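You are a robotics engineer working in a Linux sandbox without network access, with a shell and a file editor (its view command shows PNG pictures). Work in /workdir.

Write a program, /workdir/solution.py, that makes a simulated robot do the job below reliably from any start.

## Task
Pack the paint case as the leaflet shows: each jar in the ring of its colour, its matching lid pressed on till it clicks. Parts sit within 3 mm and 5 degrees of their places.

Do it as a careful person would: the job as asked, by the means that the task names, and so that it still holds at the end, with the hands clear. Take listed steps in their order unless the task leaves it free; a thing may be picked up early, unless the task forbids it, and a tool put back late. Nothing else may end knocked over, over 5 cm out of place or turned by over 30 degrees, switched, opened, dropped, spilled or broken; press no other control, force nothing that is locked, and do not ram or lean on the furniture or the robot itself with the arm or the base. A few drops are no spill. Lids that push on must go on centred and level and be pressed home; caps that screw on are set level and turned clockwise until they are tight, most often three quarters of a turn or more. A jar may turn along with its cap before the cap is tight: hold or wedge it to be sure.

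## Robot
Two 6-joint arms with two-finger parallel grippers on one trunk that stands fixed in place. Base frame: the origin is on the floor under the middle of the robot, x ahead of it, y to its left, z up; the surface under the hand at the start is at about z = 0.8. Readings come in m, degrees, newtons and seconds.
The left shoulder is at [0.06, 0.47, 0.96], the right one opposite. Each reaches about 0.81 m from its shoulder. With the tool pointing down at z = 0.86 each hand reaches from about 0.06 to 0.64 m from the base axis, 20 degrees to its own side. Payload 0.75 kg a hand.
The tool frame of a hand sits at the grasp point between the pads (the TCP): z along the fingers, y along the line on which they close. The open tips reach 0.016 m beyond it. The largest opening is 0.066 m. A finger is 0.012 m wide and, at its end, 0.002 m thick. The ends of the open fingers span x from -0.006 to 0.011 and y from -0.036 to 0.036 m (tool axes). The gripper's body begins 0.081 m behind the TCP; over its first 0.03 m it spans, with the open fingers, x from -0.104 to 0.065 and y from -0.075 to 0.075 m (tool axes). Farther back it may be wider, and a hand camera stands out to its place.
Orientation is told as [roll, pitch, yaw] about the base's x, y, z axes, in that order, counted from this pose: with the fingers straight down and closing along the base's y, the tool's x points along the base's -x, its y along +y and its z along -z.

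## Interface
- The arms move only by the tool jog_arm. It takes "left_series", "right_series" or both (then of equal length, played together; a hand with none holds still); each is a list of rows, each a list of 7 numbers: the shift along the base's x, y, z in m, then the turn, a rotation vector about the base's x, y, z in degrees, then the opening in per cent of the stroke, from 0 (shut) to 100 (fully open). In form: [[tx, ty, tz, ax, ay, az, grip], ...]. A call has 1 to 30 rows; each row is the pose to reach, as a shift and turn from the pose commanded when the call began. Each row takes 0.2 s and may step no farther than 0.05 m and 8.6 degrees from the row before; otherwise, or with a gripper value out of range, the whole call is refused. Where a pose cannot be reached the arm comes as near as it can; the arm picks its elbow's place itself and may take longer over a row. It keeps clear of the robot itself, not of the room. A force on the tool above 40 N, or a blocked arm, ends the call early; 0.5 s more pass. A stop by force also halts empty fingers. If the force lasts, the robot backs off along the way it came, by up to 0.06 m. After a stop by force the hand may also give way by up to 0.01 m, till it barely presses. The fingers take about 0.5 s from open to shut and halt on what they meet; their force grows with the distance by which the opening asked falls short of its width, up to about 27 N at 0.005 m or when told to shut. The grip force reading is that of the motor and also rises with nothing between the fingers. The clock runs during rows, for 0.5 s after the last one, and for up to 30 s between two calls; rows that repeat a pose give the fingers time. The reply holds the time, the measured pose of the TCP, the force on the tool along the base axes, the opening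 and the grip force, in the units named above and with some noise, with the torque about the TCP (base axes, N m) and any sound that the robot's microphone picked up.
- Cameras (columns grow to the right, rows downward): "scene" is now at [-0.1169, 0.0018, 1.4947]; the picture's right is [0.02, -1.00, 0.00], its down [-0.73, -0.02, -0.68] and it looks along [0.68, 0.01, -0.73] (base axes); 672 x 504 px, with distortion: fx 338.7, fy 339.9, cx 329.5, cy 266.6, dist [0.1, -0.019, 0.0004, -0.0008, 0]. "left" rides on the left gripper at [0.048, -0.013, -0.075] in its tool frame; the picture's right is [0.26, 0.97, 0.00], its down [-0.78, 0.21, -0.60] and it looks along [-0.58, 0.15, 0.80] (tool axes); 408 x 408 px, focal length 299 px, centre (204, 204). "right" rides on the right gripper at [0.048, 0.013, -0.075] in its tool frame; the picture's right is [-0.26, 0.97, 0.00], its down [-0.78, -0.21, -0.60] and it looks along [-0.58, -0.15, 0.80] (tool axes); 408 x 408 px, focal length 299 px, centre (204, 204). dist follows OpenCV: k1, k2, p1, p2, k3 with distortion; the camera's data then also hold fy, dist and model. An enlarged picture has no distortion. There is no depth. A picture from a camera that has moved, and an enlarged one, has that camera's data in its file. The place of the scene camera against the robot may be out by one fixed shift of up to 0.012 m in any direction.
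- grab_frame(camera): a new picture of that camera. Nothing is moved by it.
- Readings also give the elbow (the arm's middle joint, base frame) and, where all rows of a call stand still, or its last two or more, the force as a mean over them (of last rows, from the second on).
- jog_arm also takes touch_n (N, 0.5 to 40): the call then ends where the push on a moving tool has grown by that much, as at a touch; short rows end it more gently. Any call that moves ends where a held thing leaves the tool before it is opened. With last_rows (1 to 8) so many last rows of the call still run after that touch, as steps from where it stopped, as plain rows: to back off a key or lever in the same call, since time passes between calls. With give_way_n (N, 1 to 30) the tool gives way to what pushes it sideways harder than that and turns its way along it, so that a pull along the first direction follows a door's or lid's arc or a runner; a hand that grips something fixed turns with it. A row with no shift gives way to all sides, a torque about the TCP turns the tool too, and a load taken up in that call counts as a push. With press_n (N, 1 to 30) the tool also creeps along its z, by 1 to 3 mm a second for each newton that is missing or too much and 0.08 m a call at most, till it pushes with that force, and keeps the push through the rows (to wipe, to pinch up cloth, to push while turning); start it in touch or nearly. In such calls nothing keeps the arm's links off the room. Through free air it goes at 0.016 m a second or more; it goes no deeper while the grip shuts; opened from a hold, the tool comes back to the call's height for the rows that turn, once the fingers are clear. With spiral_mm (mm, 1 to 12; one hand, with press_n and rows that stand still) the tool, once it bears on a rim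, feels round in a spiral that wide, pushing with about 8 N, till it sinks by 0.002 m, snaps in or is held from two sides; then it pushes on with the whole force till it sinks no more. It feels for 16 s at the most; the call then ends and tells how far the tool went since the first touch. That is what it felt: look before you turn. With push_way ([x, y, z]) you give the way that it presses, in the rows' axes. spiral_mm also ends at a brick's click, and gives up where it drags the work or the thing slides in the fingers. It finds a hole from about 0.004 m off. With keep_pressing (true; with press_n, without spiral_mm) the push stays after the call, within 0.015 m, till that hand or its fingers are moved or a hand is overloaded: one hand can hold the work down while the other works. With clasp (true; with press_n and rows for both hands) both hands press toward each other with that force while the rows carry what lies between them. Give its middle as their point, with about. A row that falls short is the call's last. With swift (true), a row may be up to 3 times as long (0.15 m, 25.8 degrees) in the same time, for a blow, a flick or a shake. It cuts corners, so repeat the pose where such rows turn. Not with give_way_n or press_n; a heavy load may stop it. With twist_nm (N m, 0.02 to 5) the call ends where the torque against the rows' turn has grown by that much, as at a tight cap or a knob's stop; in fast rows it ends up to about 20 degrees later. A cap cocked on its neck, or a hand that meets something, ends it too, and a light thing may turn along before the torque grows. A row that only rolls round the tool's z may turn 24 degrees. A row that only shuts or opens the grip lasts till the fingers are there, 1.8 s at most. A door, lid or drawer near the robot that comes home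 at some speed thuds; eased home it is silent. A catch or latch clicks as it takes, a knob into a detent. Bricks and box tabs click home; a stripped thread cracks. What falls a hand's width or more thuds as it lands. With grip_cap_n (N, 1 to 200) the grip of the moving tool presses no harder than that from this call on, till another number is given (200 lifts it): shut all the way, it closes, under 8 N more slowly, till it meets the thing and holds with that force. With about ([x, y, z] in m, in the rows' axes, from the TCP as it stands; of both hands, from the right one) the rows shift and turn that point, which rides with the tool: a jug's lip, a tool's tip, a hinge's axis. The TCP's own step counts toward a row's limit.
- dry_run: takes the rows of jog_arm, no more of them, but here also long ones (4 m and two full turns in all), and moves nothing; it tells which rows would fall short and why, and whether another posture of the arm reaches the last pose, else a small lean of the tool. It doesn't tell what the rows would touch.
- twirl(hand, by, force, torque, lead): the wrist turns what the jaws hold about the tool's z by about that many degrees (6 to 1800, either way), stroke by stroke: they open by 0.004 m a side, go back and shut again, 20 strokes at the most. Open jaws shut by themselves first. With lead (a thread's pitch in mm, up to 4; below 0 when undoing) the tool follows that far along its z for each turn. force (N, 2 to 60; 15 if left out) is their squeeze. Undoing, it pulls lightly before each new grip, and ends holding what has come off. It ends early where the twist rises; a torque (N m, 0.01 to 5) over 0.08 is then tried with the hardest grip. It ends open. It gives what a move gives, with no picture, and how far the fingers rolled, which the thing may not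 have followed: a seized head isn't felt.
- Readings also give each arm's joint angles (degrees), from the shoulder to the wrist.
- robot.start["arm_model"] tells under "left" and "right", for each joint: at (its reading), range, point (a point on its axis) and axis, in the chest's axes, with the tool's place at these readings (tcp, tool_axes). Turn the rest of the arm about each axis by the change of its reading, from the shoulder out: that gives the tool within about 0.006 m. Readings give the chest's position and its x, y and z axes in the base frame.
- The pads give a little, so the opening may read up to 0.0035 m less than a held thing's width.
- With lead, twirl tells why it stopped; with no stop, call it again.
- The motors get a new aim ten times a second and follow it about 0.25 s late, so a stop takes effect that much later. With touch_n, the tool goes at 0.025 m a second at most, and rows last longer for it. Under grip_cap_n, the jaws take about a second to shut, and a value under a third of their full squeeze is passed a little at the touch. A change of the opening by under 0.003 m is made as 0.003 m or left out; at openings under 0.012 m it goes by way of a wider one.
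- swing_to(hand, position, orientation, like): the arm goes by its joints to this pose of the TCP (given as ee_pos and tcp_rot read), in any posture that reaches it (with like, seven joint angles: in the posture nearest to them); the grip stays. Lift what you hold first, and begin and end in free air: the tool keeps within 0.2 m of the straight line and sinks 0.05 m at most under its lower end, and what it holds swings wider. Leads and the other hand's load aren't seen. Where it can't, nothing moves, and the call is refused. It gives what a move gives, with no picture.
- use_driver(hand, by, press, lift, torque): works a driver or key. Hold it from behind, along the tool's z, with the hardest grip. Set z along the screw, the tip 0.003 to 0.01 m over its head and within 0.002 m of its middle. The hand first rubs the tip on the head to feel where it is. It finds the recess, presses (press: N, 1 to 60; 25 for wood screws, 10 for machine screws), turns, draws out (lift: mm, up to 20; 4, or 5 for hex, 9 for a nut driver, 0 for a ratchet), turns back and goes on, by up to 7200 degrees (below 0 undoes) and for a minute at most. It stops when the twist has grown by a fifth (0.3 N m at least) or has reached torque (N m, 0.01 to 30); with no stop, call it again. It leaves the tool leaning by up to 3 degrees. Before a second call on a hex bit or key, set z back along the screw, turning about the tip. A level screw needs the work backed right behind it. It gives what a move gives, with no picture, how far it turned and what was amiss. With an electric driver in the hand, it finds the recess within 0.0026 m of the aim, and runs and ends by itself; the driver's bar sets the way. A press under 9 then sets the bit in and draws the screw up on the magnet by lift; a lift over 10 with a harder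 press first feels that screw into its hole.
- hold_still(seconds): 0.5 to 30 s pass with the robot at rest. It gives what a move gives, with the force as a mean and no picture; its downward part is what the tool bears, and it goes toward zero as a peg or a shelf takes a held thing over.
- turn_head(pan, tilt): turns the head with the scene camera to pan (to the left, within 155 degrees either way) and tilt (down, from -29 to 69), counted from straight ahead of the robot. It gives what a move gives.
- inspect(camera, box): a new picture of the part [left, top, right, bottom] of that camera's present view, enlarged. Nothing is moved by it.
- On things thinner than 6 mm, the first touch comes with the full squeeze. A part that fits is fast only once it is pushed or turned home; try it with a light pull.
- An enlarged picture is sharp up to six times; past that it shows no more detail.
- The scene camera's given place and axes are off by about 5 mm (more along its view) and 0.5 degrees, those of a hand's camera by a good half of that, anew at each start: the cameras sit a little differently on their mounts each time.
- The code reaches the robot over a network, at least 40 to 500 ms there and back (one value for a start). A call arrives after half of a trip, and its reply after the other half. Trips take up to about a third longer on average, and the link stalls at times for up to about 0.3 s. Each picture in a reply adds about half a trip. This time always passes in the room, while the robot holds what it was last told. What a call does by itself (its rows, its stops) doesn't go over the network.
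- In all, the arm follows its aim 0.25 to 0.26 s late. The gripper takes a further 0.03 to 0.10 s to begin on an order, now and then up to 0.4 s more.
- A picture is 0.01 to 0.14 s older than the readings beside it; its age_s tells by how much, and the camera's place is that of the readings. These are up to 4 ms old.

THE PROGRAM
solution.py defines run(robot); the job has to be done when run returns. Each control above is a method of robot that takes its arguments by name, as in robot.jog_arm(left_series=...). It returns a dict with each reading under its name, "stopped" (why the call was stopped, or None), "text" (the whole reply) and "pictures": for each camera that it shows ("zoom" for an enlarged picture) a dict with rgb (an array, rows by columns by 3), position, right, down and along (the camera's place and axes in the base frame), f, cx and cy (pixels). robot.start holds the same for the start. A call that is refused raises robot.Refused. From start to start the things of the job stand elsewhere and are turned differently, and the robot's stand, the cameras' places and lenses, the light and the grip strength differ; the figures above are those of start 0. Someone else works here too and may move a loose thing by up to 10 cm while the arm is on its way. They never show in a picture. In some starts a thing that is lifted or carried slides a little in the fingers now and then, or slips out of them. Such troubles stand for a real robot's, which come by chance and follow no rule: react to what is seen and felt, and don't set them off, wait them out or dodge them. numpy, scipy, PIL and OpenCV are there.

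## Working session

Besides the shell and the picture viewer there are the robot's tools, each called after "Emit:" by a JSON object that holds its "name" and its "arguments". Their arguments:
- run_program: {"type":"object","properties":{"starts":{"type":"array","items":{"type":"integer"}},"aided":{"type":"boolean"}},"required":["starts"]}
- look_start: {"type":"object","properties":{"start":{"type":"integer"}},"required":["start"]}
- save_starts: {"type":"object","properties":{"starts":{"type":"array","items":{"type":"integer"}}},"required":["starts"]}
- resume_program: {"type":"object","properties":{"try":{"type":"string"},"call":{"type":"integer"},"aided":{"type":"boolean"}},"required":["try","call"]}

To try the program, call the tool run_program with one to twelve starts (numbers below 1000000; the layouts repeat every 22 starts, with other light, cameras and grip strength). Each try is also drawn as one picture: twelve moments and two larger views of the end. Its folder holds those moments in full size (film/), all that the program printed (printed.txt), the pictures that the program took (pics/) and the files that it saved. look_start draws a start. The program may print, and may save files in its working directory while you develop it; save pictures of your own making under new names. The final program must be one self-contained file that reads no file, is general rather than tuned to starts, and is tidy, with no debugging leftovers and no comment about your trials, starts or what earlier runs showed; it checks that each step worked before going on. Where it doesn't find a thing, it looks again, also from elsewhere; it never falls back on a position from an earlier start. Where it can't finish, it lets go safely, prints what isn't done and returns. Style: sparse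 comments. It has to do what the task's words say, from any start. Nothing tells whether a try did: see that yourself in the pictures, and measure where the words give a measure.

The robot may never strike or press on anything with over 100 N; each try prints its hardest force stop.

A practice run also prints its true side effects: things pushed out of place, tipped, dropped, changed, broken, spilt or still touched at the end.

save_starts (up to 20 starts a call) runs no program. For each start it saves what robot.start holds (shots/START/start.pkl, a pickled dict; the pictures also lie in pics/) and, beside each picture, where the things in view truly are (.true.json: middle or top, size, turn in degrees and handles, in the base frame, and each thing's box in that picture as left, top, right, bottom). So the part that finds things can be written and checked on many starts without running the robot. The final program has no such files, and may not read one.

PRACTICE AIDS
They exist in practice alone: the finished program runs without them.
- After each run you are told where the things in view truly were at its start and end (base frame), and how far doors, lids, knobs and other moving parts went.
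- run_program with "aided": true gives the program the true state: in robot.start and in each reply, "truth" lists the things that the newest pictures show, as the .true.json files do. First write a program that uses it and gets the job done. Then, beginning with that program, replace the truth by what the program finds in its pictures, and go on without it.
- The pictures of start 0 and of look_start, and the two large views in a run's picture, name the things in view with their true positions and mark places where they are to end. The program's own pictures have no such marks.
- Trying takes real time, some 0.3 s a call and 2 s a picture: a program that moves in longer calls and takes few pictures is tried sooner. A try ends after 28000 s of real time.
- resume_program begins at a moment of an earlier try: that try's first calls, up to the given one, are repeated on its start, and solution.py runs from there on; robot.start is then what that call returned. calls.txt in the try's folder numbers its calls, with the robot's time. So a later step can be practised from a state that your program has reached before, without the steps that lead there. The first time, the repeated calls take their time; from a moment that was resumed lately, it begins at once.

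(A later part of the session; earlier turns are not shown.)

```bash
cd /workdir && cat src/j_job.py | head -520
```

```text
# ---------------------------------------------------------------- the job

STEPS = [['pale divider'], ['dark divider'], ['muller'], ['bottle'], ['cup'], ['soap'],
         [c + ' jar' for c in RINGS], [c + ' lid' for c in RINGS]]
LID_SEAT = 37
# Heights above its place at which a part can catch on the way down, in mm.
CATCHES = {'pale divider': [RIM - FLOOR], 'dark divider': [40, RIM - FLOOR, 20], 'tool': [40],
           'jar': [INSERT - FLOOR], 'lid': [46 - LID_SEAT]}


class Lost(Trouble):
    """A thing is not where it was believed to be."""


class Aim:
    """Where to try next to get a thing in, given where it has caught so far."""
    GRID = np.mgrid[-16:17, -16:17].reshape(2, -1).T * .25 * MM

    def __init__(self, place, play):
        self.place, self.play, self.drift = place, play, np.zeros(2)
        away = np.hypot(*self.GRID.T) / MM
        self.odds = np.exp(-away ** 2) + .15 * np.exp(-(away / 2.5) ** 2)

    def at(self, height):
        return shifted(self.place(), np.r_[self.GRID[self.odds.argmax()] - self.drift, height])

    def missed(self, B):
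        miss = (B - self.place())[:2, 3]
        self.drift = np.clip(self.drift + .3 * (miss - self.GRID[self.odds.argmax()]), -MM, MM)
        self.odds = self.odds * (1 - .8 * np.exp(-((self.GRID - miss) ** 2).sum(1) / self.play ** 2))


class Packer(Cell):
    def __init__(self, robot):
        super().__init__(robot)
        self.route, self.origin, self.outlook, self.leeway = None, None, 0, 1.9 * MM
        self.mishaps = Trouble, robot.Refused, ValueError, IndexError, cv2.error

    def jar_of(self, thing):
        return [self.things[thing.name.replace('lid', 'jar')]] if thing.kind == 'lid' else []

    def mate(self, thing):
        """The part in the case that a thing has to fit onto, if any."""
        mates = [self.things['pale divider']] if thing.name == 'dark divider' else self.jar_of(thing)
        return [t for t in mates if t.holder is self.case]

    def goal(self, thing):
        """Where a thing belongs. It goes by its mate, once that stands in the case."""
        word = thing.name.split()[0]
        xy = (CROSSING, 0) if thing.kind == 'divider' else BAYS.get(word) or RINGS[word]
        place = np.r_[xy, FLOOR + LID_SEAT * (thing.kind == 'lid')] * MM
        for mate in self.mate(thing):
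            off = carry(mate.value, UP * mate.shape.hi[2] * .9)[:2] - place[:2]
            share, most = (1, 1.2 * MM) if thing.kind == 'lid' else (.7, .6 * MM)
            place[:2] += np.clip(share * off, -most, most)
        return self.case.pose @ pose(rz(np.pi / 2 * (word == 'dark')), place)

    def misfit(self, thing):
        """How far a thing is from its place: sideways, upward and in angle."""
        E = inv(self.goal(thing)) @ thing.pose
        shift = carry(E, thing.shape.middle) - thing.shape.middle
        yaw = wrap(heading(E[:, 0]) * thing.turns) / max(thing.turns, 1)
        return np.hypot(*shift[:2]), shift[2], np.hypot(tilt(E), yaw)

    def placed(self, thing):
        if not thing.known or thing.holder in self.arms:
            return False
        aside, above, askew = self.misfit(thing)
        if thing.kind == 'lid':
            return aside < 3 * MM and above < 6 * MM and askew < 9 * DEG
        return (aside < (self.leeway if thing.kind == 'tool' else 2.6 * MM)
                and above < (3 if thing.kind == 'divider' else 5) * MM and askew < 4.5 * DEG)

    def done(self, thing):
        if thing.kind == 'lid':
            return thing.fast and thing.known and self.misfit(thing)[0] < 8 * MM
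        return thing.fast or self.placed(thing)

    def snap(self, lid, clicked):
        for thing in [lid] + self.jar_of(lid):
            thing.fast = clicked

    # ------------------------------------------------------------ looking

    def begin(self):
        for arm in self.arms:
            self.calibrate(self.picture([self.robot.start['pictures'][arm.name]], arm))
            self.park(arm)
        for tilt_down in (50, 56, 44):
            self.aim_head(0, tilt_down)
            self.survey()
            if self.find_case():
                break
        else:
            raise Trouble('the case was not found')
        self.balance(self.map)
        self.draw_map(self.map.shots)
        self.outset = self.map.thumbnail()
        self.take_stock(anew=False)
        for arm in self.arms:
            self.get_bearings(arm)
        for thing in self.things.values():
            if thing.grips and (not thing.known or self.doubtful(thing)):
                self.attempt(self.seek, thing)

    def aim_head(self, pan, tilt_down):
        self.robot.turn_head(pan=pan, tilt=tilt_down)
        self.overview = self.robot.grab_frame(camera='scene')['pictures']['scene']
        self.head.reset(camera_pose(self.overview), spread(8 * MM, .4 * DEG))

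    def get_bearings(self, arm):
        """Learns the errors of an arm from views of the case."""
        sightings = 0
        for yaw in (15, 65, 40, -10, 90):
            point = carry(self.case.pose, np.array([-40 + 20 * arm.side, 0, INSERT]) * MM)
            pic = self.view(arm, point, arm.side * yaw * DEG)
            if not sightings:  # the first correction is too large for one linear step
                doubts = self.belief.P.copy()
                self.observe(pic, self.case)
                self.belief.P = doubts
            sightings += bool(self.observe(pic, self.case)[0])
            if sightings == 2:
                self.balance(pic)
                return self.park(arm)
        raise Trouble(f'the {arm.name} camera does not show the case')

    def lose(self, thing):
        """Forgets where a thing is; if it was near its place, it may well be in it."""
        near = gap(thing.pose, self.goal(thing))[0] < .08
        thing.forget()
        thing.hints = [self.goal(thing)] * int(near)

    def doubtful(self, thing):
        return not thing.checked and (not thing.upright or thing.last is not None)

    def seek(self, thing):
        """Looks for a thing with the hands' cameras: where it seems to be, where it was, and along the table."""
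        if thing.known:
            thing.hints, thing.holder, thing.known = [thing.pose] + thing.hints, None, False
        stray, spots = self.straying(thing), []
        along = [self.case.pose @ pose(None, (u, v, 0)) for u in (-.27, .25, -.42, .38, 0) for v in (-.06, .07)]
        likely = [B[:2, 3] for B in thing.hints] + ([] if thing.last is None else [thing.last])
        for xy in likely + [B[:2, 3] for B in sorted(along, key=stray)]:
            if all(np.linalg.norm(xy - other) > 50 * MM for other in spots):
                spots.append(xy)
        for xy in spots[:1] + spots:
            arm = self.arms[int(xy[1] < 0)]
            self.park(self.other(arm))
            self.outlook = (self.outlook + 50) % 110
            if self.search(self.view(arm, np.r_[xy, TABLE + .02], arm.side * (self.outlook - 30) * DEG), thing):
                return
        thing.refuted += [B[:2, 3] for B in thing.hints[:1]]
        raise Lost(f'the {thing.name} was not found')

    def look(self, arm, thing, scene=True):
        """Checks the case and a thing in or over it, with the hand's camera and from above."""
        things = [self.case] + [mate for mate in self.mate(thing) if thing.holder is arm] + [thing]
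        self.case.loosen([.2 * MM, .2 * MM, 0], [0, 0, .05 * DEG])
        if thing.holder is arm:
            thing.fade(1, self.slip(thing) * .1 ** 2)
        verdicts = [self.observe(self.hand_picture(arm), *things)]
        if scene or not all(verdicts[0]):
            verdicts.append(self.observe(self.scene_picture(thing.pose[:3, 3], .11), *things))
        if not any(v[0] for v in verdicts):
            raise Lost('the case is not where it was')
        if not any(v[-1] for v in verdicts):
            if thing.holder is not arm:
                self.lose(thing)
            raise Lost(f'the {thing.name} is not to be seen')

    # ------------------------------------------------------------ taking

    def plan(self, thing):
        terrain = self.terrain(thing, *self.jar_of(thing))
        stops = [(self.goal(thing), 0)]
        route = Route(self.arms, thing, stops, terrain)
        held = thing.holder in self.arms
        if thing.kind != 'divider' and (route.next_stop(thing.holder) if held else route.start())[0] > RELAY + 1:
            if not held:
                self.survey()
            spots = self.spare_spots(thing, terrain, tilt(thing.pose) > 40 * DEG)
            route = Route(self.arms, thing, stops + spots, terrain)
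        return route

    def spare_spots(self, thing, terrain, lying):
        """Poses on free wood in which a thing can be set down for a while, each with its cost."""
        reach = thing.shape.hi[0] + (12 if lying else 8) * MM
        u, v = np.mgrid[-.5:.51:.02, -.135:.1:.015].reshape(2, -1)
        outside = (abs(u) > .17 + reach) | (abs(v) > .085 + reach)
        rim = reach * np.array([rz(a)[0] for a in np.arange(12) * np.pi / 6])
        free = [(self.roughness(X[:2], reach + 6 * MM) + 2 * (terrain.far[terrain.cell(X + rim)] > 0).mean(), X[:2])
                for X in carry(self.case.pose, np.c_[u, v, 0 * u][outside])
                if not terrain.wide[terrain.cell(X + rim)].any()]
        spots = []
        for rough, xy in sorted(free, key=lambda f: f[0]):
            if rough < 1 and all(np.linalg.norm(xy - other) > 45 * MM for _, other in spots):
                spots.append((rough, xy))
        turns = [(rz(heading(self.case.pose[:, 0]) + k * np.pi / 6), 0) for k in range(3 if thing.turns else 1)]
        turns += [(rz(k * np.pi / 4) @ rx(np.pi / 2), ROLLING * (thing.kind == 'lid')) for k in range(8 * lying)]
        turns += [(rx(np.pi), 0)] if lying and thing.reversible else []
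        return [(resting(thing.shape, R, xy, TABLE), RELAY + rough + toll)
                for rough, xy in spots[:30] for R, toll in turns]

    def sight_for_grasp(self, arm, thing, number):
        """Sees a thing with the hand's camera and gives the tool's pose for a grasp of it."""
        pic = self.hand_picture(arm)
        near = [t for t in self.known(thing) if t.grips and not t.holder and gap(t.pose, thing.pose)[0] < .075]
        thing.fade(1, self.slip(thing) * .2 ** 2)
        if not self.observe(pic, thing, *near)[0]:
            thing.shunned.append(arm.pose)
            thing.forget(refuted=not thing.checked)
            raise Lost(f'the {thing.name} is not where it was')
        if thing.upright or slant(thing.pose) < 6 * DEG:
            pivot, up = pose(None, thing.shape.middle * (1.8 if thing.kind == 'divider' else 1)), thing.pose[2, :3]
            thing.value = thing.value @ pivot @ pose(aligning(UP * np.sign(up[2]), up)) @ inv(pivot)
        costs, tools = rate(arm, thing, thing.pose, TAKE, self.terrain(thing, *self.jar_of(thing)))
        turns = np.array([gap(T, arm.pose)[1] for T in tools[number]])
        spin = np.argmin(costs[number] + 3 * turns)
        if costs[number, spin] > NEVER or turns[spin] > 45 * DEG:
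            raise Trouble(f'the {thing.name} has to be taken in another way')
        return tools[number, spin]

    def approach(self, arm, thing, T, stages):
        """Brings the fingers to some millimetres short of a grasp, stage by stage, and notes what they bump into."""
        for short in stages:
            try:
                arm.straight(backed(T, short * MM), (8 if short > 20 else 5 if short else 2) * MM, free=short > 0)
                lag = (T - arm.pose)[:3, 3] @ T[:3, 2] - short * MM
            except Trouble:
                lag = np.inf
            note(self, 'lag', thing, arm, short, lag)
            if lag > (8.5 if short > 20 or len(thing.bumps) > 3 else 5.5) * MM:
                thing.bumps.append(carry(arm.pose, hand_points(arm.width)[:16]))
                thing.shunned += [T] * (short > 0)
                thing.loosen(2 * MM, 3 * DEG)
                raise Trouble(f'something is in the way of the fingers at the {thing.name}')

    def fetch(self, thing):
        self.route = self.plan(thing)
        cost, arm, number = self.route.start()
        grasp = thing.grips[number]
        note(self, 'fetch', thing, arm, cost, grasp)
        if cost > 2 * CROWDED and not thing.checked:
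            return self.seek(thing)
        if cost > BLOCKED:
            thing.forget(refuted=True)
            raise Lost(f'the {thing.name} is out of reach')
        self.park(self.other(arm))
        costs, tools = rate(arm, thing, thing.pose, TAKE, self.route.terrain)
        arm.grip = min(grasp.width + 2 * TAKE, OPEN)
        self.hover(arm, backed(tools[number, costs[number].argmin()], 60 * MM))
        for stages in ((50, 39, 28), (20, 13, 6, 0)) if cost > CROWDED else ((28,), (18, 6, 0)):
            T = self.sight_for_grasp(arm, thing, number)
            self.approach(arm, thing, T, stages)
        note(self, 'grasp', thing, arm, T)
        if not arm.grips(grasp.width):
            empty = arm.width < arm.grip + 1.5 * MM
            arm.squeeze(grasp.width + 2 * TAKE)
            thing.shunned.append(T)
            if empty:
                thing.forget(refuted=True)
                raise Lost(f'the fingers found no {thing.name}')
            thing.loosen(3 * MM, 5 * DEG)
            raise Trouble(f'the fingers did not close well on the {thing.name}')
        self.origin = T @ inv(grasp.tool)
        overhung = not thing.holder and self.route.terrain.far[self.route.terrain.cell(T[:3, 3])] > TABLE + .098
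        self.take(arm, thing, self.origin)
        arm.straight(raised(backed(arm.pose, 30 * MM), 15 * MM) if overhung else raised(arm.pose, 45 * MM), 5 * MM)
        self.check_hold(arm)
        thing.bumps = []
        thing.fade(1, self.slip(thing) * .3 ** 2)
        self.observe(self.hand_picture(arm), thing)

    def take(self, arm, thing, B):
        thing.put(B, spread(1 * MM, 1.2 * DEG), arm)
        thing.fast, thing.home = False, B if thing.home is None else thing.home
        arm.load, arm.hold, arm.tries = thing, arm.width, 0
        arm.anchor(arm.slack)

    def hand_over(self, giver, B, tool, width):
        """Passes a fallen thing to the other hand, which takes it in the proper way."""
        thing, taker = giver.load, self.other(giver)
        note(self, 'meeting', thing, giver, B, tool)
        self.travel(giver, B @ inv(thing.value))
        self.check_hold(giver)
        if thing.kind == 'divider' and giver.tries < 4 and not self.check_notch(giver):
            return
        taker.grip = min(width + 2 * PASSING, OPEN)
        self.travel(taker, backed(thing.pose @ tool, 60 * MM))
        try:
            for short in (30, 15, 0):
                if not self.observe(self.hand_picture(taker), thing)[0]:
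                    raise Trouble(f'the {taker.name} camera does not show the {thing.name}')
                taker.straight(backed(thing.pose @ tool, short * MM), 5 * MM)
            if not taker.grips(width):
                raise Trouble(f'the {taker.name} hand has missed the {thing.name}')
            giver.load = None
            self.take(taker, thing, taker.pose @ inv(tool))
        finally:
            thing.shunned += [taker.pose] * (not taker.load)
            empty = giver if taker.load else taker
            empty.squeeze(empty.width + 3 * TAKE)
            empty.anchor(empty.slack)
            empty.straight(backed(empty.pose, 60 * MM), 6 * MM)
            self.park(empty)
        self.check_hold(taker)
        thing.fade(1, self.slip(thing) * .3 ** 2)
        self.observe(self.hand_picture(taker), thing)

    def check_notch(self, arm):
        """Tells if the held divider's notch is where it is believed to be; if not, puts the belief right."""
        thing, lead = arm.load, 0
        for pic in self.hand_picture(arm), self.scene_picture(carry(thing.pose, thing.shape.middle), .09):
            thing.fade(1, self.slip(thing) * .3 ** 2)
            self.observe(pic, thing)
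            T = inv(self.eye(pic)[0]) @ thing.pose
            sight = self.sight(pic, thing, T)
            lead += sight.notched(T) - sight.notched(overturned(thing.shape, T))
            note(self, 'notch', thing, arm, lead)
        if lead < 0:
            thing.put(overturned(thing.shape, thing.pose), spread(1 * MM, 1.2 * DEG), arm)
        return lead >= 0

    def check_hold(self, arm):
        thing = arm.load
        if arm.width < max(arm.hold - 6 * MM, arm.grip + 1.5 * MM):
            arm.load = None
            self.lose(thing)
            raise Lost(f'the {thing.name} has slipped from the fingers')

    # ------------------------------------------------------------ putting

    def deliver(self, arm):
        thing = arm.load
        cost, stop, spin = self.route.next_stop(arm)
        if cost > NEVER or stop == 0 and cost > RELAY + 2:
            self.route = self.plan(thing)
            cost, stop, spin = self.route.next_stop(arm)
        note(self, 'deliver', thing, arm, cost, stop)
        arm.tries += 1
        weary = arm.tries > 3 and thing.kind != 'divider'
        by_hand = cost > self.route.by_hand[self.arms.index(arm)] and not weary
        if meeting := by_hand and self.route.meeting(arm, self.other(arm)):
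            self.hand_over(arm, *meeting)
        elif cost > NEVER or weary:
            self.put_aside(arm)
            raise Trouble(f'the {thing.name} has to be taken in another way')
        elif stop == 0:
            self.insert(arm, lambda: self.goal(thing) @ spin)
        else:
            self.set_down(arm, self.route.stops[stop][0] @ spin)

    def carry_to(self, arm, B, step=2.5 * MM, free=False):
        """Moves the held thing straight to a pose; returns how far above that it stays."""
        arm.straight(B @ inv(arm.load.value), step, free)
        self.check_hold(arm)
        return arm.load.pose[2, 3] - B[2, 3]

    def arrive(self, arm, B):
        arm.follow(arm.run_up(B @ inv(arm.load.value), -UP, 8 * MM))
        self.check_hold(arm)

    def set_down(self, arm, B, doubt=BOARD + 4 * MM):
        thing = arm.load
        self.travel(arm, raised(B, doubt + 18 * MM) @ inv(thing.value))
        self.check_hold(arm)
        self.observe(self.hand_picture(arm), self.case, thing)
        self.observe(self.scene_picture(thing.pose[:3, 3], .11), thing)
        self.arrive(arm, raised(B, doubt + 3 * MM))
        self.sink(arm, lambda: B, doubt)
        self.release(arm, None)
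        if not self.observe(self.hand_picture(arm), thing)[0]:
            thing.forget()
            thing.hints = [B]
            raise Lost(f'the {thing.name} has not stayed where it was set down')

    def put_aside(self, arm):
        """Sets the held thing down on free wood or where it came from, even if it hangs lower than it seems to."""
        thing, terrain = arm.load, self.terrain()
        stops = [(self.origin, RELAY + 1)] + self.spare_spots(thing, terrain, True)
        cost, stop, spin = best_stop(arm, stops, terrain)
        for doubt in (12, 45, 90):
            if arm.load and cost < NEVER:
                self.attempt(self.set_down, arm, stops[stop][0] @ spin, doubt * MM)

    def insert(self, arm, place):
        thing = arm.load
        aim = Aim(place, (.9 if thing.kind == 'divider' else 1.3) * MM)
        catches = np.array(CATCHES.get(thing.name) or CATCHES[thing.kind]) * MM
        self.travel(arm, aim.at(catches[0] + 14 * MM) @ inv(thing.value))
        self.check_hold(arm)
        self.look(arm, thing)
        arm.clicked = False
        for attempt in range(12):
            self.arrive(arm, aim.at(catches[0] + 4 * MM))
            if thing.kind == 'divider' or attempt % 2 == 0:
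                self.look(arm, thing)
            if self.enter(arm, aim, catches):
                break
            self.carry_to(arm, raised(thing.pose, catches[0] + 6 * MM - self.misfit(thing)[1]), 4 * MM)
        else:
            thing.shunned.append(arm.pose)
            raise Trouble(f'the {thing.name} does not go in')
        if thing.kind == 'lid':
            self.press(arm, 3, lambda: self.misfit(thing)[1])
        elif thing.kind == 'tool':
            self.centre(arm, place)
        else:
            self.sink(arm, place)
        self.release(arm, self.case)
        if thing.kind == 'lid':
            thing.put(raised(place(), 1.5 * MM), spread([.7 * MM, .7 * MM, 1.5 * MM], 2 * DEG), self.case)
            self.snap(thing, arm.clicked)
        elif thing.kind == 'tool':
            B = thing.pose
            standing = pose(aligning(B[:3, 2], UP) @ B[:3, :3], np.r_[B[:2, 3], place()[2, 3]])
            thing.put(standing, spread([1.3 * MM, 1.3 * MM, .3 * MM], [.3 * DEG, .3 * DEG, 1.5 * DEG]), self.case)
        self.look(arm, thing, scene=False)
        note(self, 'placed', thing, arm)

    def enter(self, arm, aim, catches):
        """Lowers the held thing gently past each edge on which it can catch; tells if it got by them all."""
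        thing = arm.load
        self.arrive(arm, aim.at(catches[0] + 3 * MM))
        note(self, 'ready', thing, arm)
        for number, catch in enumerate(catches):
            # The dark divider's last catch is the notch; a miss there says nothing about the grooves.
            aim, tries = (copy.copy(aim), 6) if number == 2 else (aim, 1)
            for again in range(tries):
                if again or self.misfit(thing)[1] > catch + 7 * MM:
                    self.carry_to(arm, aim.at(catch + 3 * MM), free=True)
                stuck = self.carry_to(arm, aim.at(catch - 3.5 * MM)) > 2 * MM
                note(self, 'peck', thing, arm, catch, stuck)
                if not stuck or arm.clicked:
                    break
                aim.missed(thing.pose)
            else:
                return False
            if thing.kind == 'divider' and catch < 30 * MM:
                thing.fade(1, self.slip(thing) * .2 ** 2)
                self.look(arm, thing)
                ends = carry(thing.pose, np.outer([-1, 1], [thing.shape.hi[0], 0, 0]))[:, 2]
                note(self, 'ends', thing, arm, ends - aim.at(catch)[2, 3])
                if ends.max() > aim.at(catch)[2, 3] - 1 * MM:
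                    return False
        return True

    def sink(self, arm, place, doubt=4 * MM):
        """Lowers the held thing until it stands on ground that is no more than doubt above its place."""
        thing = arm.load
        target = height = thing.pose[2, 3] - place()[2, 3]
        while True:
            target = max(target - 14 * MM, doubt - MM) if target > doubt + MM else target - 3 * MM
            lag, before = self.carry_to(arm, raised(place(), target)), height
            height = target + lag
            borne = lag > 1.2 * MM and (height < 1.5 * MM or before - height < .8 * MM)
            if height < doubt and borne or height < -5 * MM:
                break
            if lag > 10 * MM:
                raise Trouble(f'the {thing.name} is caught on the way down')
            if thing.kind == 'tool' and height > doubt + 3 * MM and before - height > 3 * MM:
                arm.anchor(arm.slack)
                target = height
        note(self, 'sunk', thing, arm)

    def centre(self, arm, place):
        """Sets a tool down until it stands in the middle of its compartment."""
        thing, drift = arm.load, np.zeros(3)
        for tolerance in np.array([1, 1.1, 1.2, 1.4, 1.6, np.inf]) * MM:
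            self.sink(arm, lambda: shifted(place(), -drift))
            drift[:2] += .4 * (thing.pose - place())[:2, 3]
            thing.fade(1, self.slip(thing) * .3 ** 2)
            self.observe(self.hand_picture(arm), thing)
            note(self, 'foot', thing, arm)
            if np.hypot(*(thing.pose - place())[:2, 3]) < tolerance:
                return
            for height in (5, 4):
                self.carry_to(arm, shifted(raised(place(), height * MM), -drift), free=True)

    def press(self, arm, most, above):
        """Pushes a lid straight down, harder and harder until it clicks, and eases off again."""
        start, lead, relaxed = arm.pose, np.zeros(6), arm.give(1)
        for force in range(3, most + 1, 4):
            if arm.clicked or above() < -3.5 * MM:
                break
            upright = arm.solve(raised(start, arm.pose[2, 3] - start[2, 3]))[0]
            lead += .6 * (upright - arm.q)
            aim = upright + lead + arm.give(force)
            reply = arm.jog([(arm.aim + aim) / 2, aim])
            note(self, 'press', arm.load, arm, force, above(), start, reply)
            if reply['stopped']:
                return
        aim = arm.q + relaxed
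        arm.jog([arm.aim + (aim - arm.aim) * k / 3 for k in (1, 2, 3)])
        arm.slack = relaxed

    def press_home(self, lid):
        """Presses a lid that lies on its jar with the shut fingertips."""
        top = carry(lid.pose, UP * lid.shape.hi[2])
        turns = [pointing(yaw, lean) for yaw in np.arange(24) * np.pi / 12 for lean in np.arange(5) * 11 * DEG]
        tools = np.array([pose(R, top - R @ FINGERTIP) for R in turns])
        terrain = self.terrain(lid, *self.jar_of(lid))
        costs = np.array([ease(arm, tools, 0, terrain, TABLE) for arm in self.arms]) + reluctance(lid, tools)
        a, k = np.unravel_index(costs.argmin(), costs.shape)
        arm, R = self.arms[a], turns[k]
        self.park(self.other(arm))
        arm.grip = 0
        self.hover(arm, raised(tools[k], 25 * MM))
        self.look(arm, lid)
        T = pose(R, carry(lid.pose, UP * lid.shape.hi[2]) - R @ FINGERTIP)
        for _ in range(2):
            arm.follow(arm.run_up(raised(T, 5 * MM), -UP, 8 * MM))
        arm.clicked = False
        arm.straight(raised(T, -1 * MM), 2 * MM, free=False)
        self.press(arm, 39, lambda: arm.pose[2, 3] - T[2, 3] + 4 * MM)
        arm.straight(raised(arm.pose, 30 * MM), 6 * MM)
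        self.snap(lid, arm.clicked)
        lid.loosen(1 * MM, 2 * DEG)
```

```bash
cd /workdir && sed -n 520,660p src/j_job.py
```

```text
        lid.loosen(1 * MM, 2 * DEG)
        self.look(arm, lid)
        note(self, 'pressed', lid, arm)
        if not lid.fast:
            lid.shunned.append(T)
            raise Trouble(f'the {lid.name} has not clicked')

    def release(self, arm, holder):
        thing = arm.load
        thing.put(thing.pose, spread(1 * MM, 1.5 * DEG), holder)
        arm.load, thing.checked = None, True
        arm.squeeze(arm.width + 2 * LET_GO + 1.5 * MM)
        arm.anchor(arm.slack)
        arm.straight(raised(backed(arm.pose, 20 * MM), 30 * MM), 6 * MM)

    # ------------------------------------------------------------ the whole

    def attempt(self, step, *arguments):
        """Takes a step. If it goes wrong, gets the hands clear, looks at the table if need be, and gives False."""
        try:
            step(*arguments)
            return True
        except self.mishaps as trouble:
            print(trouble)
            lost = isinstance(trouble, Lost)
        for arm in self.arms:
            try:
                if arm.pose[2, 3] < TABLE + .12:
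                    arm.anchor(0 * arm.slack)
                    arm.straight(raised(arm.pose, 50 * MM), 6 * MM)
                if arm.load:
                    self.check_hold(arm)
            except self.mishaps:
                lost = True
        try:
            if lost:
                self.take_stock()
        except self.mishaps as trouble:
            print(trouble)
        return False

    def advance(self, thing):
        if not self.case.known:
            self.take_stock()
        elif thing.holder in self.arms:
            self.deliver(thing.holder)
        elif not thing.known or self.doubtful(thing):
            self.seek(thing)
        elif self.placed(thing):
            self.press_home(thing)
        else:
            self.fetch(thing)

    def pack(self, thing):
        troubles = 0
        for _ in range(40):
            if self.done(thing) or troubles > 11:
                break
            troubles += (not self.attempt(self.advance, thing)) * (1 if thing.known else 3)
        if thing.holder in self.arms:
            self.attempt(self.put_aside, thing.holder)

    def easiest(self, things):
        """Of things that may go in any order: one with room around it, far places first."""
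        def rank(thing):
            if not thing.known:
                return 2, 0
            route = Route(self.arms, thing, [(self.goal(thing), 0)], self.terrain(thing, *self.jar_of(thing)))
            picks = min(rate(arm, thing, thing.pose, TAKE, route.terrain)[0].min() for arm in self.arms)
            return int(picks > CROWDED or tilt(thing.pose) > 40 * DEG), -route.held.min()
        return min(things, key=rank) if len(things) > 1 else things[0]

    def pack_all(self):
        for step in STEPS:
            things = [self.things[name] for name in step]
            things = [t for t in things if all(self.done(jar) for jar in self.jar_of(t))]
            while things := [t for t in things if not self.done(t)]:
                thing = self.easiest(things)
                self.pack(thing)
                things.remove(thing)
                if thing.kind == 'divider':
                    thing.fast = self.done(thing)
                if thing.holder in self.arms or thing.kind == 'divider' and not thing.fast:
                    return
            if step == ['soap']:
                self.attempt(self.review)
                for thing in self.things.values():
                    if thing.kind == 'tool' and thing.holder is self.case:
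                        self.pack(thing)
                self.leeway = 2.7 * MM

    def review(self):
        """Looks over all that is in the case, from above and with a hand's camera."""
        for arm in self.arms:
            self.park(arm)
        packed = [t for t in self.known() if t.holder is self.case and (t.kind == 'lid' or not t.fast)]
        for thing in packed:
            thing.loosen([.6 * MM, .6 * MM, .3 * MM], [.4 * DEG, .4 * DEG, .6 * DEG])
        self.case.loosen([1 * MM, 1 * MM, 0], [0, 0, .3 * DEG])
        pic = self.scene_picture(raised(self.case.pose, .03)[:3, 3], .19)
        verdicts = list(zip(packed, self.observe(pic, self.case, *packed)[1:]))
        for arm, u in zip(self.arms, (-62, CROSSING)):
            point = carry(self.case.pose, np.array([u, 0, RIM]) * MM)
            if near := [t for t in packed if gap(t.pose, pose(None, point))[0] < .08]:
                pic = self.view(arm, point, arm.side * 30 * DEG)
                verdicts += zip(near, self.observe(pic, self.case, *near)[1:])
                self.park(arm)
        for thing in packed:
            note(self, 'review', thing, self.arms[0])
            if (thing, False) in verdicts and (thing, True) not in verdicts:
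                self.lose(thing)

    def undone(self):
        return [name for step in STEPS for name in step if not self.done(self.things[name])]

    def work(self):
        self.begin()
        for _ in range(3):
            self.pack_all()
            if any(arm.load for arm in self.arms):
                break
            self.attempt(self.review)
            if not self.undone():
                break


def run(robot):
    packer = Packer(robot)
    for step in [packer.work] + [functools.partial(packer.park, arm) for arm in packer.arms]:
        try:
            step()
        except packer.mishaps as trouble:
            print(trouble)
    print('Not done: ' + ', '.join(packer.undone()) if packer.undone() else 'The case is packed.')
```

```bash
cd /workdir && cat src/i_cell.py
```

```text
# ---------------------------------------------------------------- looking and moving

def grasps(*rows):
    return [Grasp(*row, lean) for row in rows for lean in LEANS]


def upturned_grasps(shape, *rows):
    """Ways to take a thing that stands on its head."""
    return [Grasp(*row, lean, overturned(shape, pose())) for row in rows for lean in LEANS[:11]]


def edgewise_grasps():
    """Ways to take a fallen divider across its width, with the jaws in its plane or somewhat askew."""
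    rolls = [(0, 3.4, 3.6), (0, -1, 3), (16, -2.2, 3.4), (-16, -2.2, 3.4)]
    return [Grasp(along, height, 40, penalty + abs(along) / 100, lean, pose(rx((side + roll) * DEG), UP * 20 * MM))
            for side in (-90, 90) for roll, height, penalty in rolls for along in (-22, 22, 45) for lean in LEANS[:9]]


def overturned(shape, B):
    middle = pose(None, shape.middle)
    return B @ middle @ pose(rx(np.pi)) @ inv(middle)


def rest_doubt(T, shift):
    """How well the pose of a thing is known that has been seen resting, upright or not."""
    lean = (1.5 if slant(T) < 5 * DEG else 9) * DEG
    A = adjoint(pose(T[:3, :3].T))
    return A @ spread([shift, shift, 4 * MM], [lean, lean, 5 * DEG]) @ A.T


class Cell:
    """The robot and what it knows of the table."""

    def __init__(self, robot):
        self.robot, self.belief = robot, Belief()
        # Places are kept as the scene camera shows them, so its error is learnt as one in the place of the base.
        base = Part(self.belief, np.eye(4), spread(np.array([12, 10, 1]) * MM, np.array([.1, .1, .6]) * DEG))
        self.arms = [Arm(robot, name, self.belief, base) for name in ('left', 'right')]
        self.head = Part(self.belief, np.eye(4), spread(8 * MM, .4 * DEG))
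        self.gains = {camera: np.ones(3) for camera in [None] + self.arms}
        self.overview, self.map, self.outset, self.things = None, None, None, {}
        self.case = self.add('case', case_shape())
        self.add('mill', mill_shape())
        self.add('rack', rack_shape())
        self.add('muller', muller_shape(), 0, grasps((0, 59, 28.4, 0), (0, 38, 22, 1.5), (0, 6.5, 45.2, 2)))
        self.add('bottle', bottle_shape(), 0, grasps((0, 76, 21.6, 0), (0, 40, 42.6, 1)))
        self.add('soap', soap_shape(), 4, grasps((0, 48, 42, 0), (0, 32, 42, .5)))
        cup = cup_shape()
        self.add('cup', cup, 0, grasps((0, 48, 45.6, 0), (0, 32, 45, .5)) + upturned_grasps(cup, (0, 42, 43.6, 0)))
        for name, length, *look in (('dark divider', 141, 'walnut', False), ('pale divider', 125, 'birch', True)):
            self.add(name, divider_shape(length, *look), 2,
                     grasps((37.5 - length / 2, 28, 6, 0), (-18, 28, 6, .4), (25, 28, 6, .8)) + edgewise_grasps())
        colours = sorted(RINGS, key=lambda c: c in ('white', 'black'))
        for colour, jar in zip(colours, map(jar_shape, colours)):
            self.add(colour + ' jar', jar, 0, grasps((0, 27, 36, 0), (0, 31, 36, .3), (0, 13, 36, .6))
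                     + upturned_grasps(jar, (0, 36, 36, 0)))
        for colour, lid in zip(colours, map(lid_shape, colours)):
            self.add(colour + ' lid', lid, 0, grasps((0, 6.5, 38, 0), (0, 8, 38, .2), (0, 9.5, 38, .6))
                     + upturned_grasps(lid, (0, 7, 38, 0), (0, 9, 38, .4), (0, 10.5, 38, 1)))

    def add(self, name, *details):
        self.things[name] = Thing(self.belief, name, *details)
        return self.things[name]

    def other(self, arm):
        return self.arms[arm is self.arms[0]]

    def known(self, but=None):
        return [t for t in self.things.values() if t.known and t is not but]

    def terrain(self, *but):
        standing = [t for t in self.things.values() if t.holder not in self.arms and t not in but]
        clouds = [carry(B, t.shape.cloud) for t in standing for B in ([t.pose] if t.known else t.hints[:1])]
        return Terrain(clouds + [X for t in but for X in t.bumps])

    def eye(self, pic):
        return pic.arm.mount.after(pic.arm.frame()) if pic.arm else self.head.after(self.belief.origin())

    def picture(self, shots, arm=None):
        return Picture(shots, self.gains[arm], arm)

    def balance(self, pic):
        """Sets a camera's colour balance by the case's grey insert and its white ring."""
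        T = inv(self.eye(pic)[0]) @ self.case.pose
        uv, paint, _ = self.sight(pic, self.case, T).skin(T, 9999)
        if (paint == PAINT['grey']).sum() > 40:
            gains = [colour / np.median(sample(pic.rgb, uv[paint == PAINT[name]]), 0)
                     for name, colour in NEUTRALS.items() if (paint == PAINT[name]).sum() > 8]
            self.gains[pic.arm] *= gains[0][1] * np.mean([gain / gain[1] for gain in gains], 0)

    def hand_picture(self, arm):
        arm.flex.loosen(.2 * MM, .03 * DEG)
        return self.picture([self.robot.grab_frame(camera=arm.name)['pictures'][arm.name]], arm)

    def pixel(self, X):
        """Where points lie in the scene camera's whole, distorted picture."""
        view, X = self.overview, carry(inv(self.head.value), np.atleast_2d(X))
        K = np.array([[view['f'], 0, view['cx']], [0, view.get('fy', view['f']), view['cy']], [0, 0, 1]])
        return cv2.projectPoints(X, np.zeros(3), np.zeros(3), K, np.array(view.get('dist', [0.0] * 5)))[0][:, 0]

    def zoom(self, uv):
        size = np.array(self.overview['rgb'].shape[1::-1])
        half = size / 2 * np.clip((np.ptp(uv, axis=0) / size).max(), 1 / 6, 1)
        middle = np.clip((uv.min(0) + uv.max(0)) / 2, half, size - half)
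        return self.robot.inspect(camera='scene', box=np.r_[middle - half, middle + half].tolist())['pictures']['zoom']

    def scene_picture(self, point, reach):
        around = reach * np.array([[.7, 0, 0], [-.7, 0, 0], [0, 1, 0], [0, -1, 0]])
        return self.picture([self.zoom(self.pixel(point + around))])

    def hands(self, pic):
        return [screen for arm in self.arms for screen in arm.screens(arm is pic.arm)]

    def sight(self, pic, thing, T):
        back = inv(self.eye(pic)[0])
        screens = [(shape, back @ S, slack) for shape, S, slack in self.hands(pic)]
        centre = carry(T, thing.shape.middle)
        for other in self.known(thing):
            S = back @ other.pose
            X = carry(S, other.shape.middle)
            aside = np.linalg.norm(X - centre * np.clip(X @ centre / (centre @ centre), 0, 1))
            if aside < thing.shape.radius + other.shape.radius:
                near = other is self.case or other.holder is thing or thing.holder is other.holder is self.case
                screens.append((other.shape, S, .3 * MM if near else -.7 * MM))
        return Sight(pic, thing.shape, back[:3, 2], screens)

    def observe(self, pic, *things):
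        """Refines things in a picture. For each: True if it is there, False if not, None if it is out of sight."""
        verdicts = []
        for thing in things:
            if pic.arm and thing.holder is pic.arm:
                self.check_swing(pic, thing)
            T, H, S = self.belief.relate(self.eye(pic), thing.frame())
            sight = self.sight(pic, thing, T)
            edges = sight.outline(T)[0]
            if len(edges) < 22 or edges[:, 11].sum() < 8:
                verdicts.append(None)
                continue
            d, info, share = sight.locate(T, S)
            odd = d @ np.linalg.solve(S, d) > 20
            held_down = thing.holder is self.case and (thing.fast or any(arm.load for arm in self.arms))
            if (share < .68 or odd) and not held_down:
                slip = self.slip(thing)
                slender = thing.kind == 'divider' and share < .6 and not (thing.holder and thing.holder is pic.arm)
                wide = sight.locate(T, S + slip, asides=np.array([-17, -8, 8, 17] * slender) * MM)
                if wide[2] > share + (-.03 if odd else .12) and sight.painted(T @ twist(wide[0])) > .3:
                    thing.fade(1, slip)
                    S, (d, info, share) = S + slip, wide
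            familiar = (thing.checked or thing is self.case) and d @ np.linalg.solve(S, d) < 5
            least = .46 if thing.name == 'pale divider' and not thing.holder else .3  # it has the table's colour
            offered = pic.arm and thing.holder is self.other(pic.arm) and not odd
            there = (share > (.4 if offered else .5 if familiar else .7)
                     or share > least and sight.painted(T @ twist(d), shaded=thing.holder in self.arms) > .28)
            there = there and self.contrary(sight, thing, T @ twist(d)) < .7
            if there:
                blur, depth = .12 * MM / thing.shape.radius, np.r_[inv(T)[:3, 3], 0, 0, 0]
                self.belief.learn(H, S, d, info, spread(.12 * MM, blur) + 3 * blur ** 2 * np.outer(depth, depth))
            trace(self, pic, thing, sight, T, d, S, share, there)
            verdicts.append(there)
        return verdicts

    def check_swing(self, pic, thing):
        """Notices if a held thing has swung far round between the fingers."""
        held, pinch, found = thing.value, pose(None, PINCH), []
        for angle in np.r_[0, np.arange(-100, 101, 20)] * DEG:
            thing.value = pinch @ pose(ry(angle)) @ inv(pinch) @ held
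            found.append(self.judge(pic, thing, thing.pose))
            if found[0][0] > .5 * found[0][1]:
                break
        thing.value = held
        merit, most, B = max(found, key=lambda f: f[0])
        note(self, 'swing', thing, pic.arm, found)
        if merit > max(found[0][0] + .15, .4 * most):
            thing.value = inv(pic.arm.pose) @ B
            thing.fade(0, self.slip(thing) * .5 ** 2)

    def slip(self, thing):
        """How far a thing may have been shifted unnoticed and still be recognised."""
        if thing.holder in self.arms:
            A = adjoint(inv(thing.value) @ pose(None, PINCH))
            return A @ spread(np.array([3, .5, 4]) * MM, np.array([2, 9, 2]) * DEG) @ A.T
        if thing.kind == 'divider' and thing.upright:
            return spread(4 * MM, np.array([.5, 1.5, 6]) * DEG)
        return spread(4 * MM, 6 * DEG) if thing.grips else spread([5 * MM, 5 * MM, 0], [0, 0, 1.5 * DEG])

    def taken(self, pic, but, *more):
        """At half size, the parts of a picture that show known things, and more shapes at their poses."""
        mask, back = np.zeros(pic.coarse.shape[:2], np.uint8), inv(self.eye(pic)[0])
        for shape, B in [(t.shape, t.pose) for t in self.known(but) if t.grips] + list(more):
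            X = carry(back @ B, shape.cloud)
            if X[:, 2].min() > .02:
                cv2.fillConvexPoly(mask, cv2.convexHull((pic.project(X) / 2).astype(np.int32)), 1)
        return mask > 0

    def barren(self, thing):
        """At half size, the parts of the map where a thing that has been moved cannot be: nothing has changed there."""
        if thing.home is None:
            return np.zeros(self.map.coarse.shape[:2], bool)
        return self.map.unchanged(*self.outset) & ~self.taken(self.map, thing, (thing.shape, thing.home))

    def search(self, pic, thing):
        """Looks for a thing all over a picture. What a hand's camera finds is checked in the view from above."""
        case, stray = self.case.pose, self.straying(thing)
        near, far = (-.14, .15) if thing.last is None else (-.21, .22)
        u, v = np.mgrid[-.63:.64:.07, near:far if thing.grips else .3:.07].reshape(2, -1)
        taken = self.taken(pic, thing) | (False if pic.arm else self.barren(thing))
        search = Search(pic, self.eye(pic)[0], thing.shape, taken, stray, self.ground)
        poses = search.candidates(carry(case, np.c_[u, v, 0 * u])[:, :2], *postures(thing, heading(case[:, 0])))
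        found, poses = [], poses + thing.hints
        dropped = thing.reversible and thing.home is not None
        poses += [overturned(thing.shape, B) for B in poses if dropped or tilt(B) > 55 * DEG]
        for B in poses:
            merit, _, B = self.judge(pic, thing, B)
            if pic.arm and merit > .2:
                second, weight, _ = self.judge(self.map, thing, B)
                merit = (merit + second) / (1 + weight)
            found.append((merit - .03 * tilt(B) ** .5 - .3 * self.clashes(thing, B) - stray(B), B))
        found.sort(key=lambda f: -f[0])
        trace_search(self, thing, found, pic)
        if not pic.arm:
            thing.hints = [B for merit, B in found[:4] if merit > .2]
        for merit, B in found[:1]:
            if merit > (.42 if thing.grips else .25):
                thing.put(B, rest_doubt(B, 3 * MM), self.case if self.in_case(B[:2, 3]) else None)
                if not self.observe(pic, thing)[0]:
                    thing.holder, thing.known = None, False
                elif pic.arm:
                    self.observe(self.map, thing)
                thing.checked = bool(pic.arm)
        return thing.known

    def judge(self, pic, thing, B):
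        """The merit of a pose for a thing in a picture, the most that its view allows, and that pose refined."""
        eye, shape = self.eye(pic)[0], thing.shape
        T = inv(eye) @ B
        sight = self.sight(pic, thing, T)
        if len(sight.outline(T)[0]) < 22:
            return 0, 0, B
        held = thing.holder in self.arms
        d, _, share = sight.locate(T, self.slip(thing) if held else rest_doubt(B, (3 if pic.arm else 2) * MM), np.inf)
        T = T @ twist(d)
        shown = len(sight.outline(T, 9999)[0]) / max(len(Sight(pic, shape, UP).outline(T, 9999)[0]), 1)
        most = pic.holds(pic.project(carry(T, shape.cloud))).mean() ** .5 * shown ** .35
        merit = most * share * sight.painted(T, held) ** .5 * (1 - .5 * shape.round * sight.spilt(T))
        if thing.name == 'cup' and tilt(eye @ T) > 40 * DEG and not held:
            merit *= 1 - .4 * sight.reversed(T)
        return merit * (1 - .4 * self.contrary(sight, thing, T)), most, eye @ T

    def contrary(self, sight, thing, T):
        """How much a lid that has left a hand seems to lie the other way up."""
        loose = thing.kind == 'lid' and thing.home is not None and thing.holder not in self.arms and not thing.fast
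        return sight.inside_out(T) if loose else 0.0

    def in_case(self, xy):
        return (abs(carry(inv(self.case.pose), np.r_[xy, TABLE])[:2]) < self.case.shape.hi[:2]).all()

    def ground(self, xy):
        if not self.in_case(xy):
            return TABLE + BOARD / 2
        return TABLE + (INSERT if carry(inv(self.case.pose), np.r_[xy, TABLE])[0] < 28 * MM else FLOOR) * MM

    def straying(self, thing):
        """How unlikely a place is for a thing: it is expected where it was, or else near its like."""
        like = [t.pose[:2, 3] for t in self.known(thing) if t.kind == thing.kind and not t.holder]
        near = [thing.last] if thing.last is not None else like if thing.grips else []
        reach = .06 if thing.kind == 'divider' else .15
        barren, back = self.barren(thing).astype(np.float32), inv(self.head.value)

        def stray(B):
            xy = B[:2, 3]
            away = min((ramp(np.linalg.norm(xy - other), reach, 3 * reach) for other in near), default=0)
            away += ramp(np.linalg.norm(xy - self.case.pose[:2, 3]), .58, .72)
            refuted = sum(np.linalg.norm(xy - other) < max(15 * MM, thing.shape.hi[0] / 2) for other in thing.refuted)
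            away += ramp(sample(barren, self.map.project(carry(back @ B, thing.shape.cloud[::8])) / 2).mean(), .3, .8)
            if thing.kind == 'divider':  # seen edge-on, it is like any strip
                away += ramp(abs(unit(carry(inv(B), self.head.value[:3, 3]))[1]), .35, .1) * (tilt(B) > 15 * DEG)
            return .2 * away + .08 * min(refuted, 2) + self.in_case(xy) * (.3 if thing.home is None else .08)
        return stray

    def clashes(self, thing, B):
        X = carry(B, thing.shape.middle)
        return any((abs(carry(inv(t.pose), X) - t.shape.middle) < (t.shape.hi - t.shape.lo) / 2 - 3 * MM).all()
                   for t in self.known(thing) if t is not self.case)

    def survey(self):
        """Takes the whole table in one sharp picture, the map."""
        for arm in self.arms:
            self.park(arm)
        width = self.overview['rgb'].shape[1]
        far, near = self.pixel([(.78, 0, TABLE + .05), (.2, 0, TABLE)])[:, 1]
        us, vs = np.linspace(18, width - 18, 5), np.linspace(far, near, 3)
        self.draw_map([self.zoom(np.array([[us[i] - 4, vs[k] - 4], [us[i + 1] + 4, vs[k + 1] + 4]]))
                       for i in range(4) for k in range(2)])

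    def draw_map(self, shots):
        self.map = None  # two maps at once would take too much memory
        self.map = self.picture(shots)

    def find_case(self):
        self.case.loosen([1 * MM, 1 * MM, 0], [0, 0, .3 * DEG])
        if not (self.case.known and self.observe(self.map, self.case)[0]):
            rough = find_rings(self.map, self.eye(self.map)[0])
            self.case.put(rough, spread([8 * MM, 8 * MM, .3 * MM], [.001, .001, .03]))
            self.case.known = bool(self.observe(self.map, self.case)[0])
        return self.case.known

    def take_stock(self, anew=True):
        """Checks the known things in the map and looks for the others."""
        if anew:
            self.survey()
        if not self.find_case():
            raise Trouble('the case is not to be seen')
        for thing in self.known(self.case):
            if not thing.holder and self.observe(self.map, thing)[0] is False:
                thing.forget()
        for thing in 2 * list(self.things.values()):
            if not thing.known:
                self.search(self.map, thing)

    def calibrate(self, pic):
        """Finds where a hand's camera sits from the open fingers in its picture."""
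        arm = pic.arm
        T, H, S = self.belief.relate(self.eye(pic), arm.frame())
        sight = Sight(pic, finger_shape(arm.width), self.eye(pic)[0][2, :3])
        d, info, share = sight.locate(T, S, np.inf)
        if share > .4:
            self.belief.learn(H, S, d, info, spread(.3 * MM, .1 * DEG))

    def travel(self, arm, T):
        """Takes the hand over everything to a pose."""
        A, terrain = arm.pose, self.terrain()
        P = hand_points(max(arm.width, arm.grip))
        if arm.load:
            P = np.vstack([P, carry(arm.load.value, arm.load.shape.cloud[::3])])
        for rise in np.arange(0, .2, .015):
            z = min(A[2, 3], T[2, 3]) + rise
            A2, T2 = raised(A, max(z - A[2, 3], 0)), raised(T, max(z - T[2, 3], 0))
            qa, qb = arm.solve(A2)[0], arm.solve(T2)[0]
            n = int(np.ceil(max(gap(A2, T2)[0] / .028, abs(qb - qa).max() / (6 * DEG)))) + 2
            s = np.arange(1, n + 1) / n
            across = [qa + (qb - qa) * k for k in s - .1 * np.sin(2 * np.pi * s)]
            X = np.array([carry(arm.at(q), P) for q in [qa] + across])
            if terrain.shortfall(X) < -14 * MM:
                break
        up = arm.line(A, A2, .02) if A2[2, 3] > A[2, 3] else []
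        down = arm.line(T2, T, .015) if T2[2, 3] > T[2, 3] else []
        arm.follow(up + across + down)

    def hover(self, arm, T):
        """Takes the empty hand to a pose, or as far above it as is safe."""
        short = self.terrain().shortfall(carry(T, hand_points(arm.grip)))
        self.travel(arm, raised(T, max(short + 10 * MM, 0)))

    def view(self, arm, point, yaw):
        """A picture of a point by a hand's camera, if possible with the hand turned to yaw."""
        yaws = np.arange(-180, 180, 15) * DEG
        sight = carry(arm.mount.value, UP * .27)
        turns = [pointing(a, lean * DEG) for lean in (0, 12, 24) for a in yaws]
        T = np.array([pose(R, point - R @ sight) for R in turns])
        if not arm.load:
            arm.grip = OPEN
        self.hover(arm, T[np.argmin(strain(arm, T) + np.tile(wrap(yaws - yaw) ** 2, 3))])
        return self.hand_picture(arm)

    def roughness(self, xy, radius):
        """How little a spot looked like bare, level wood in the last picture of the table, from 0 to 1."""
        offsets = np.mgrid[-1:1:21j, -1:1:21j].reshape(2, -1).T
        P = xy + offsets[np.hypot(*offsets.T) <= 1] * radius
        uv = self.map.project(carry(inv(self.head.value), np.c_[P, np.full(len(P), TABLE + BOARD / 2)]))
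        hsv = self.map.colour(uv)
        dark, bright = np.percentile(hsv[:, 2], [3, 97])
        return max(ramp(dark / (bright + 1e-6), .82, .62), ramp(likeness(hsv, PAINT['wood']).mean(), .9, .7))

    def park(self, arm):
        home = pose(pointing(0), (.3, -.5 * arm.side, 1.12))
        if gap(arm.pose, home)[0] > .05:
            self.travel(arm, home)
```

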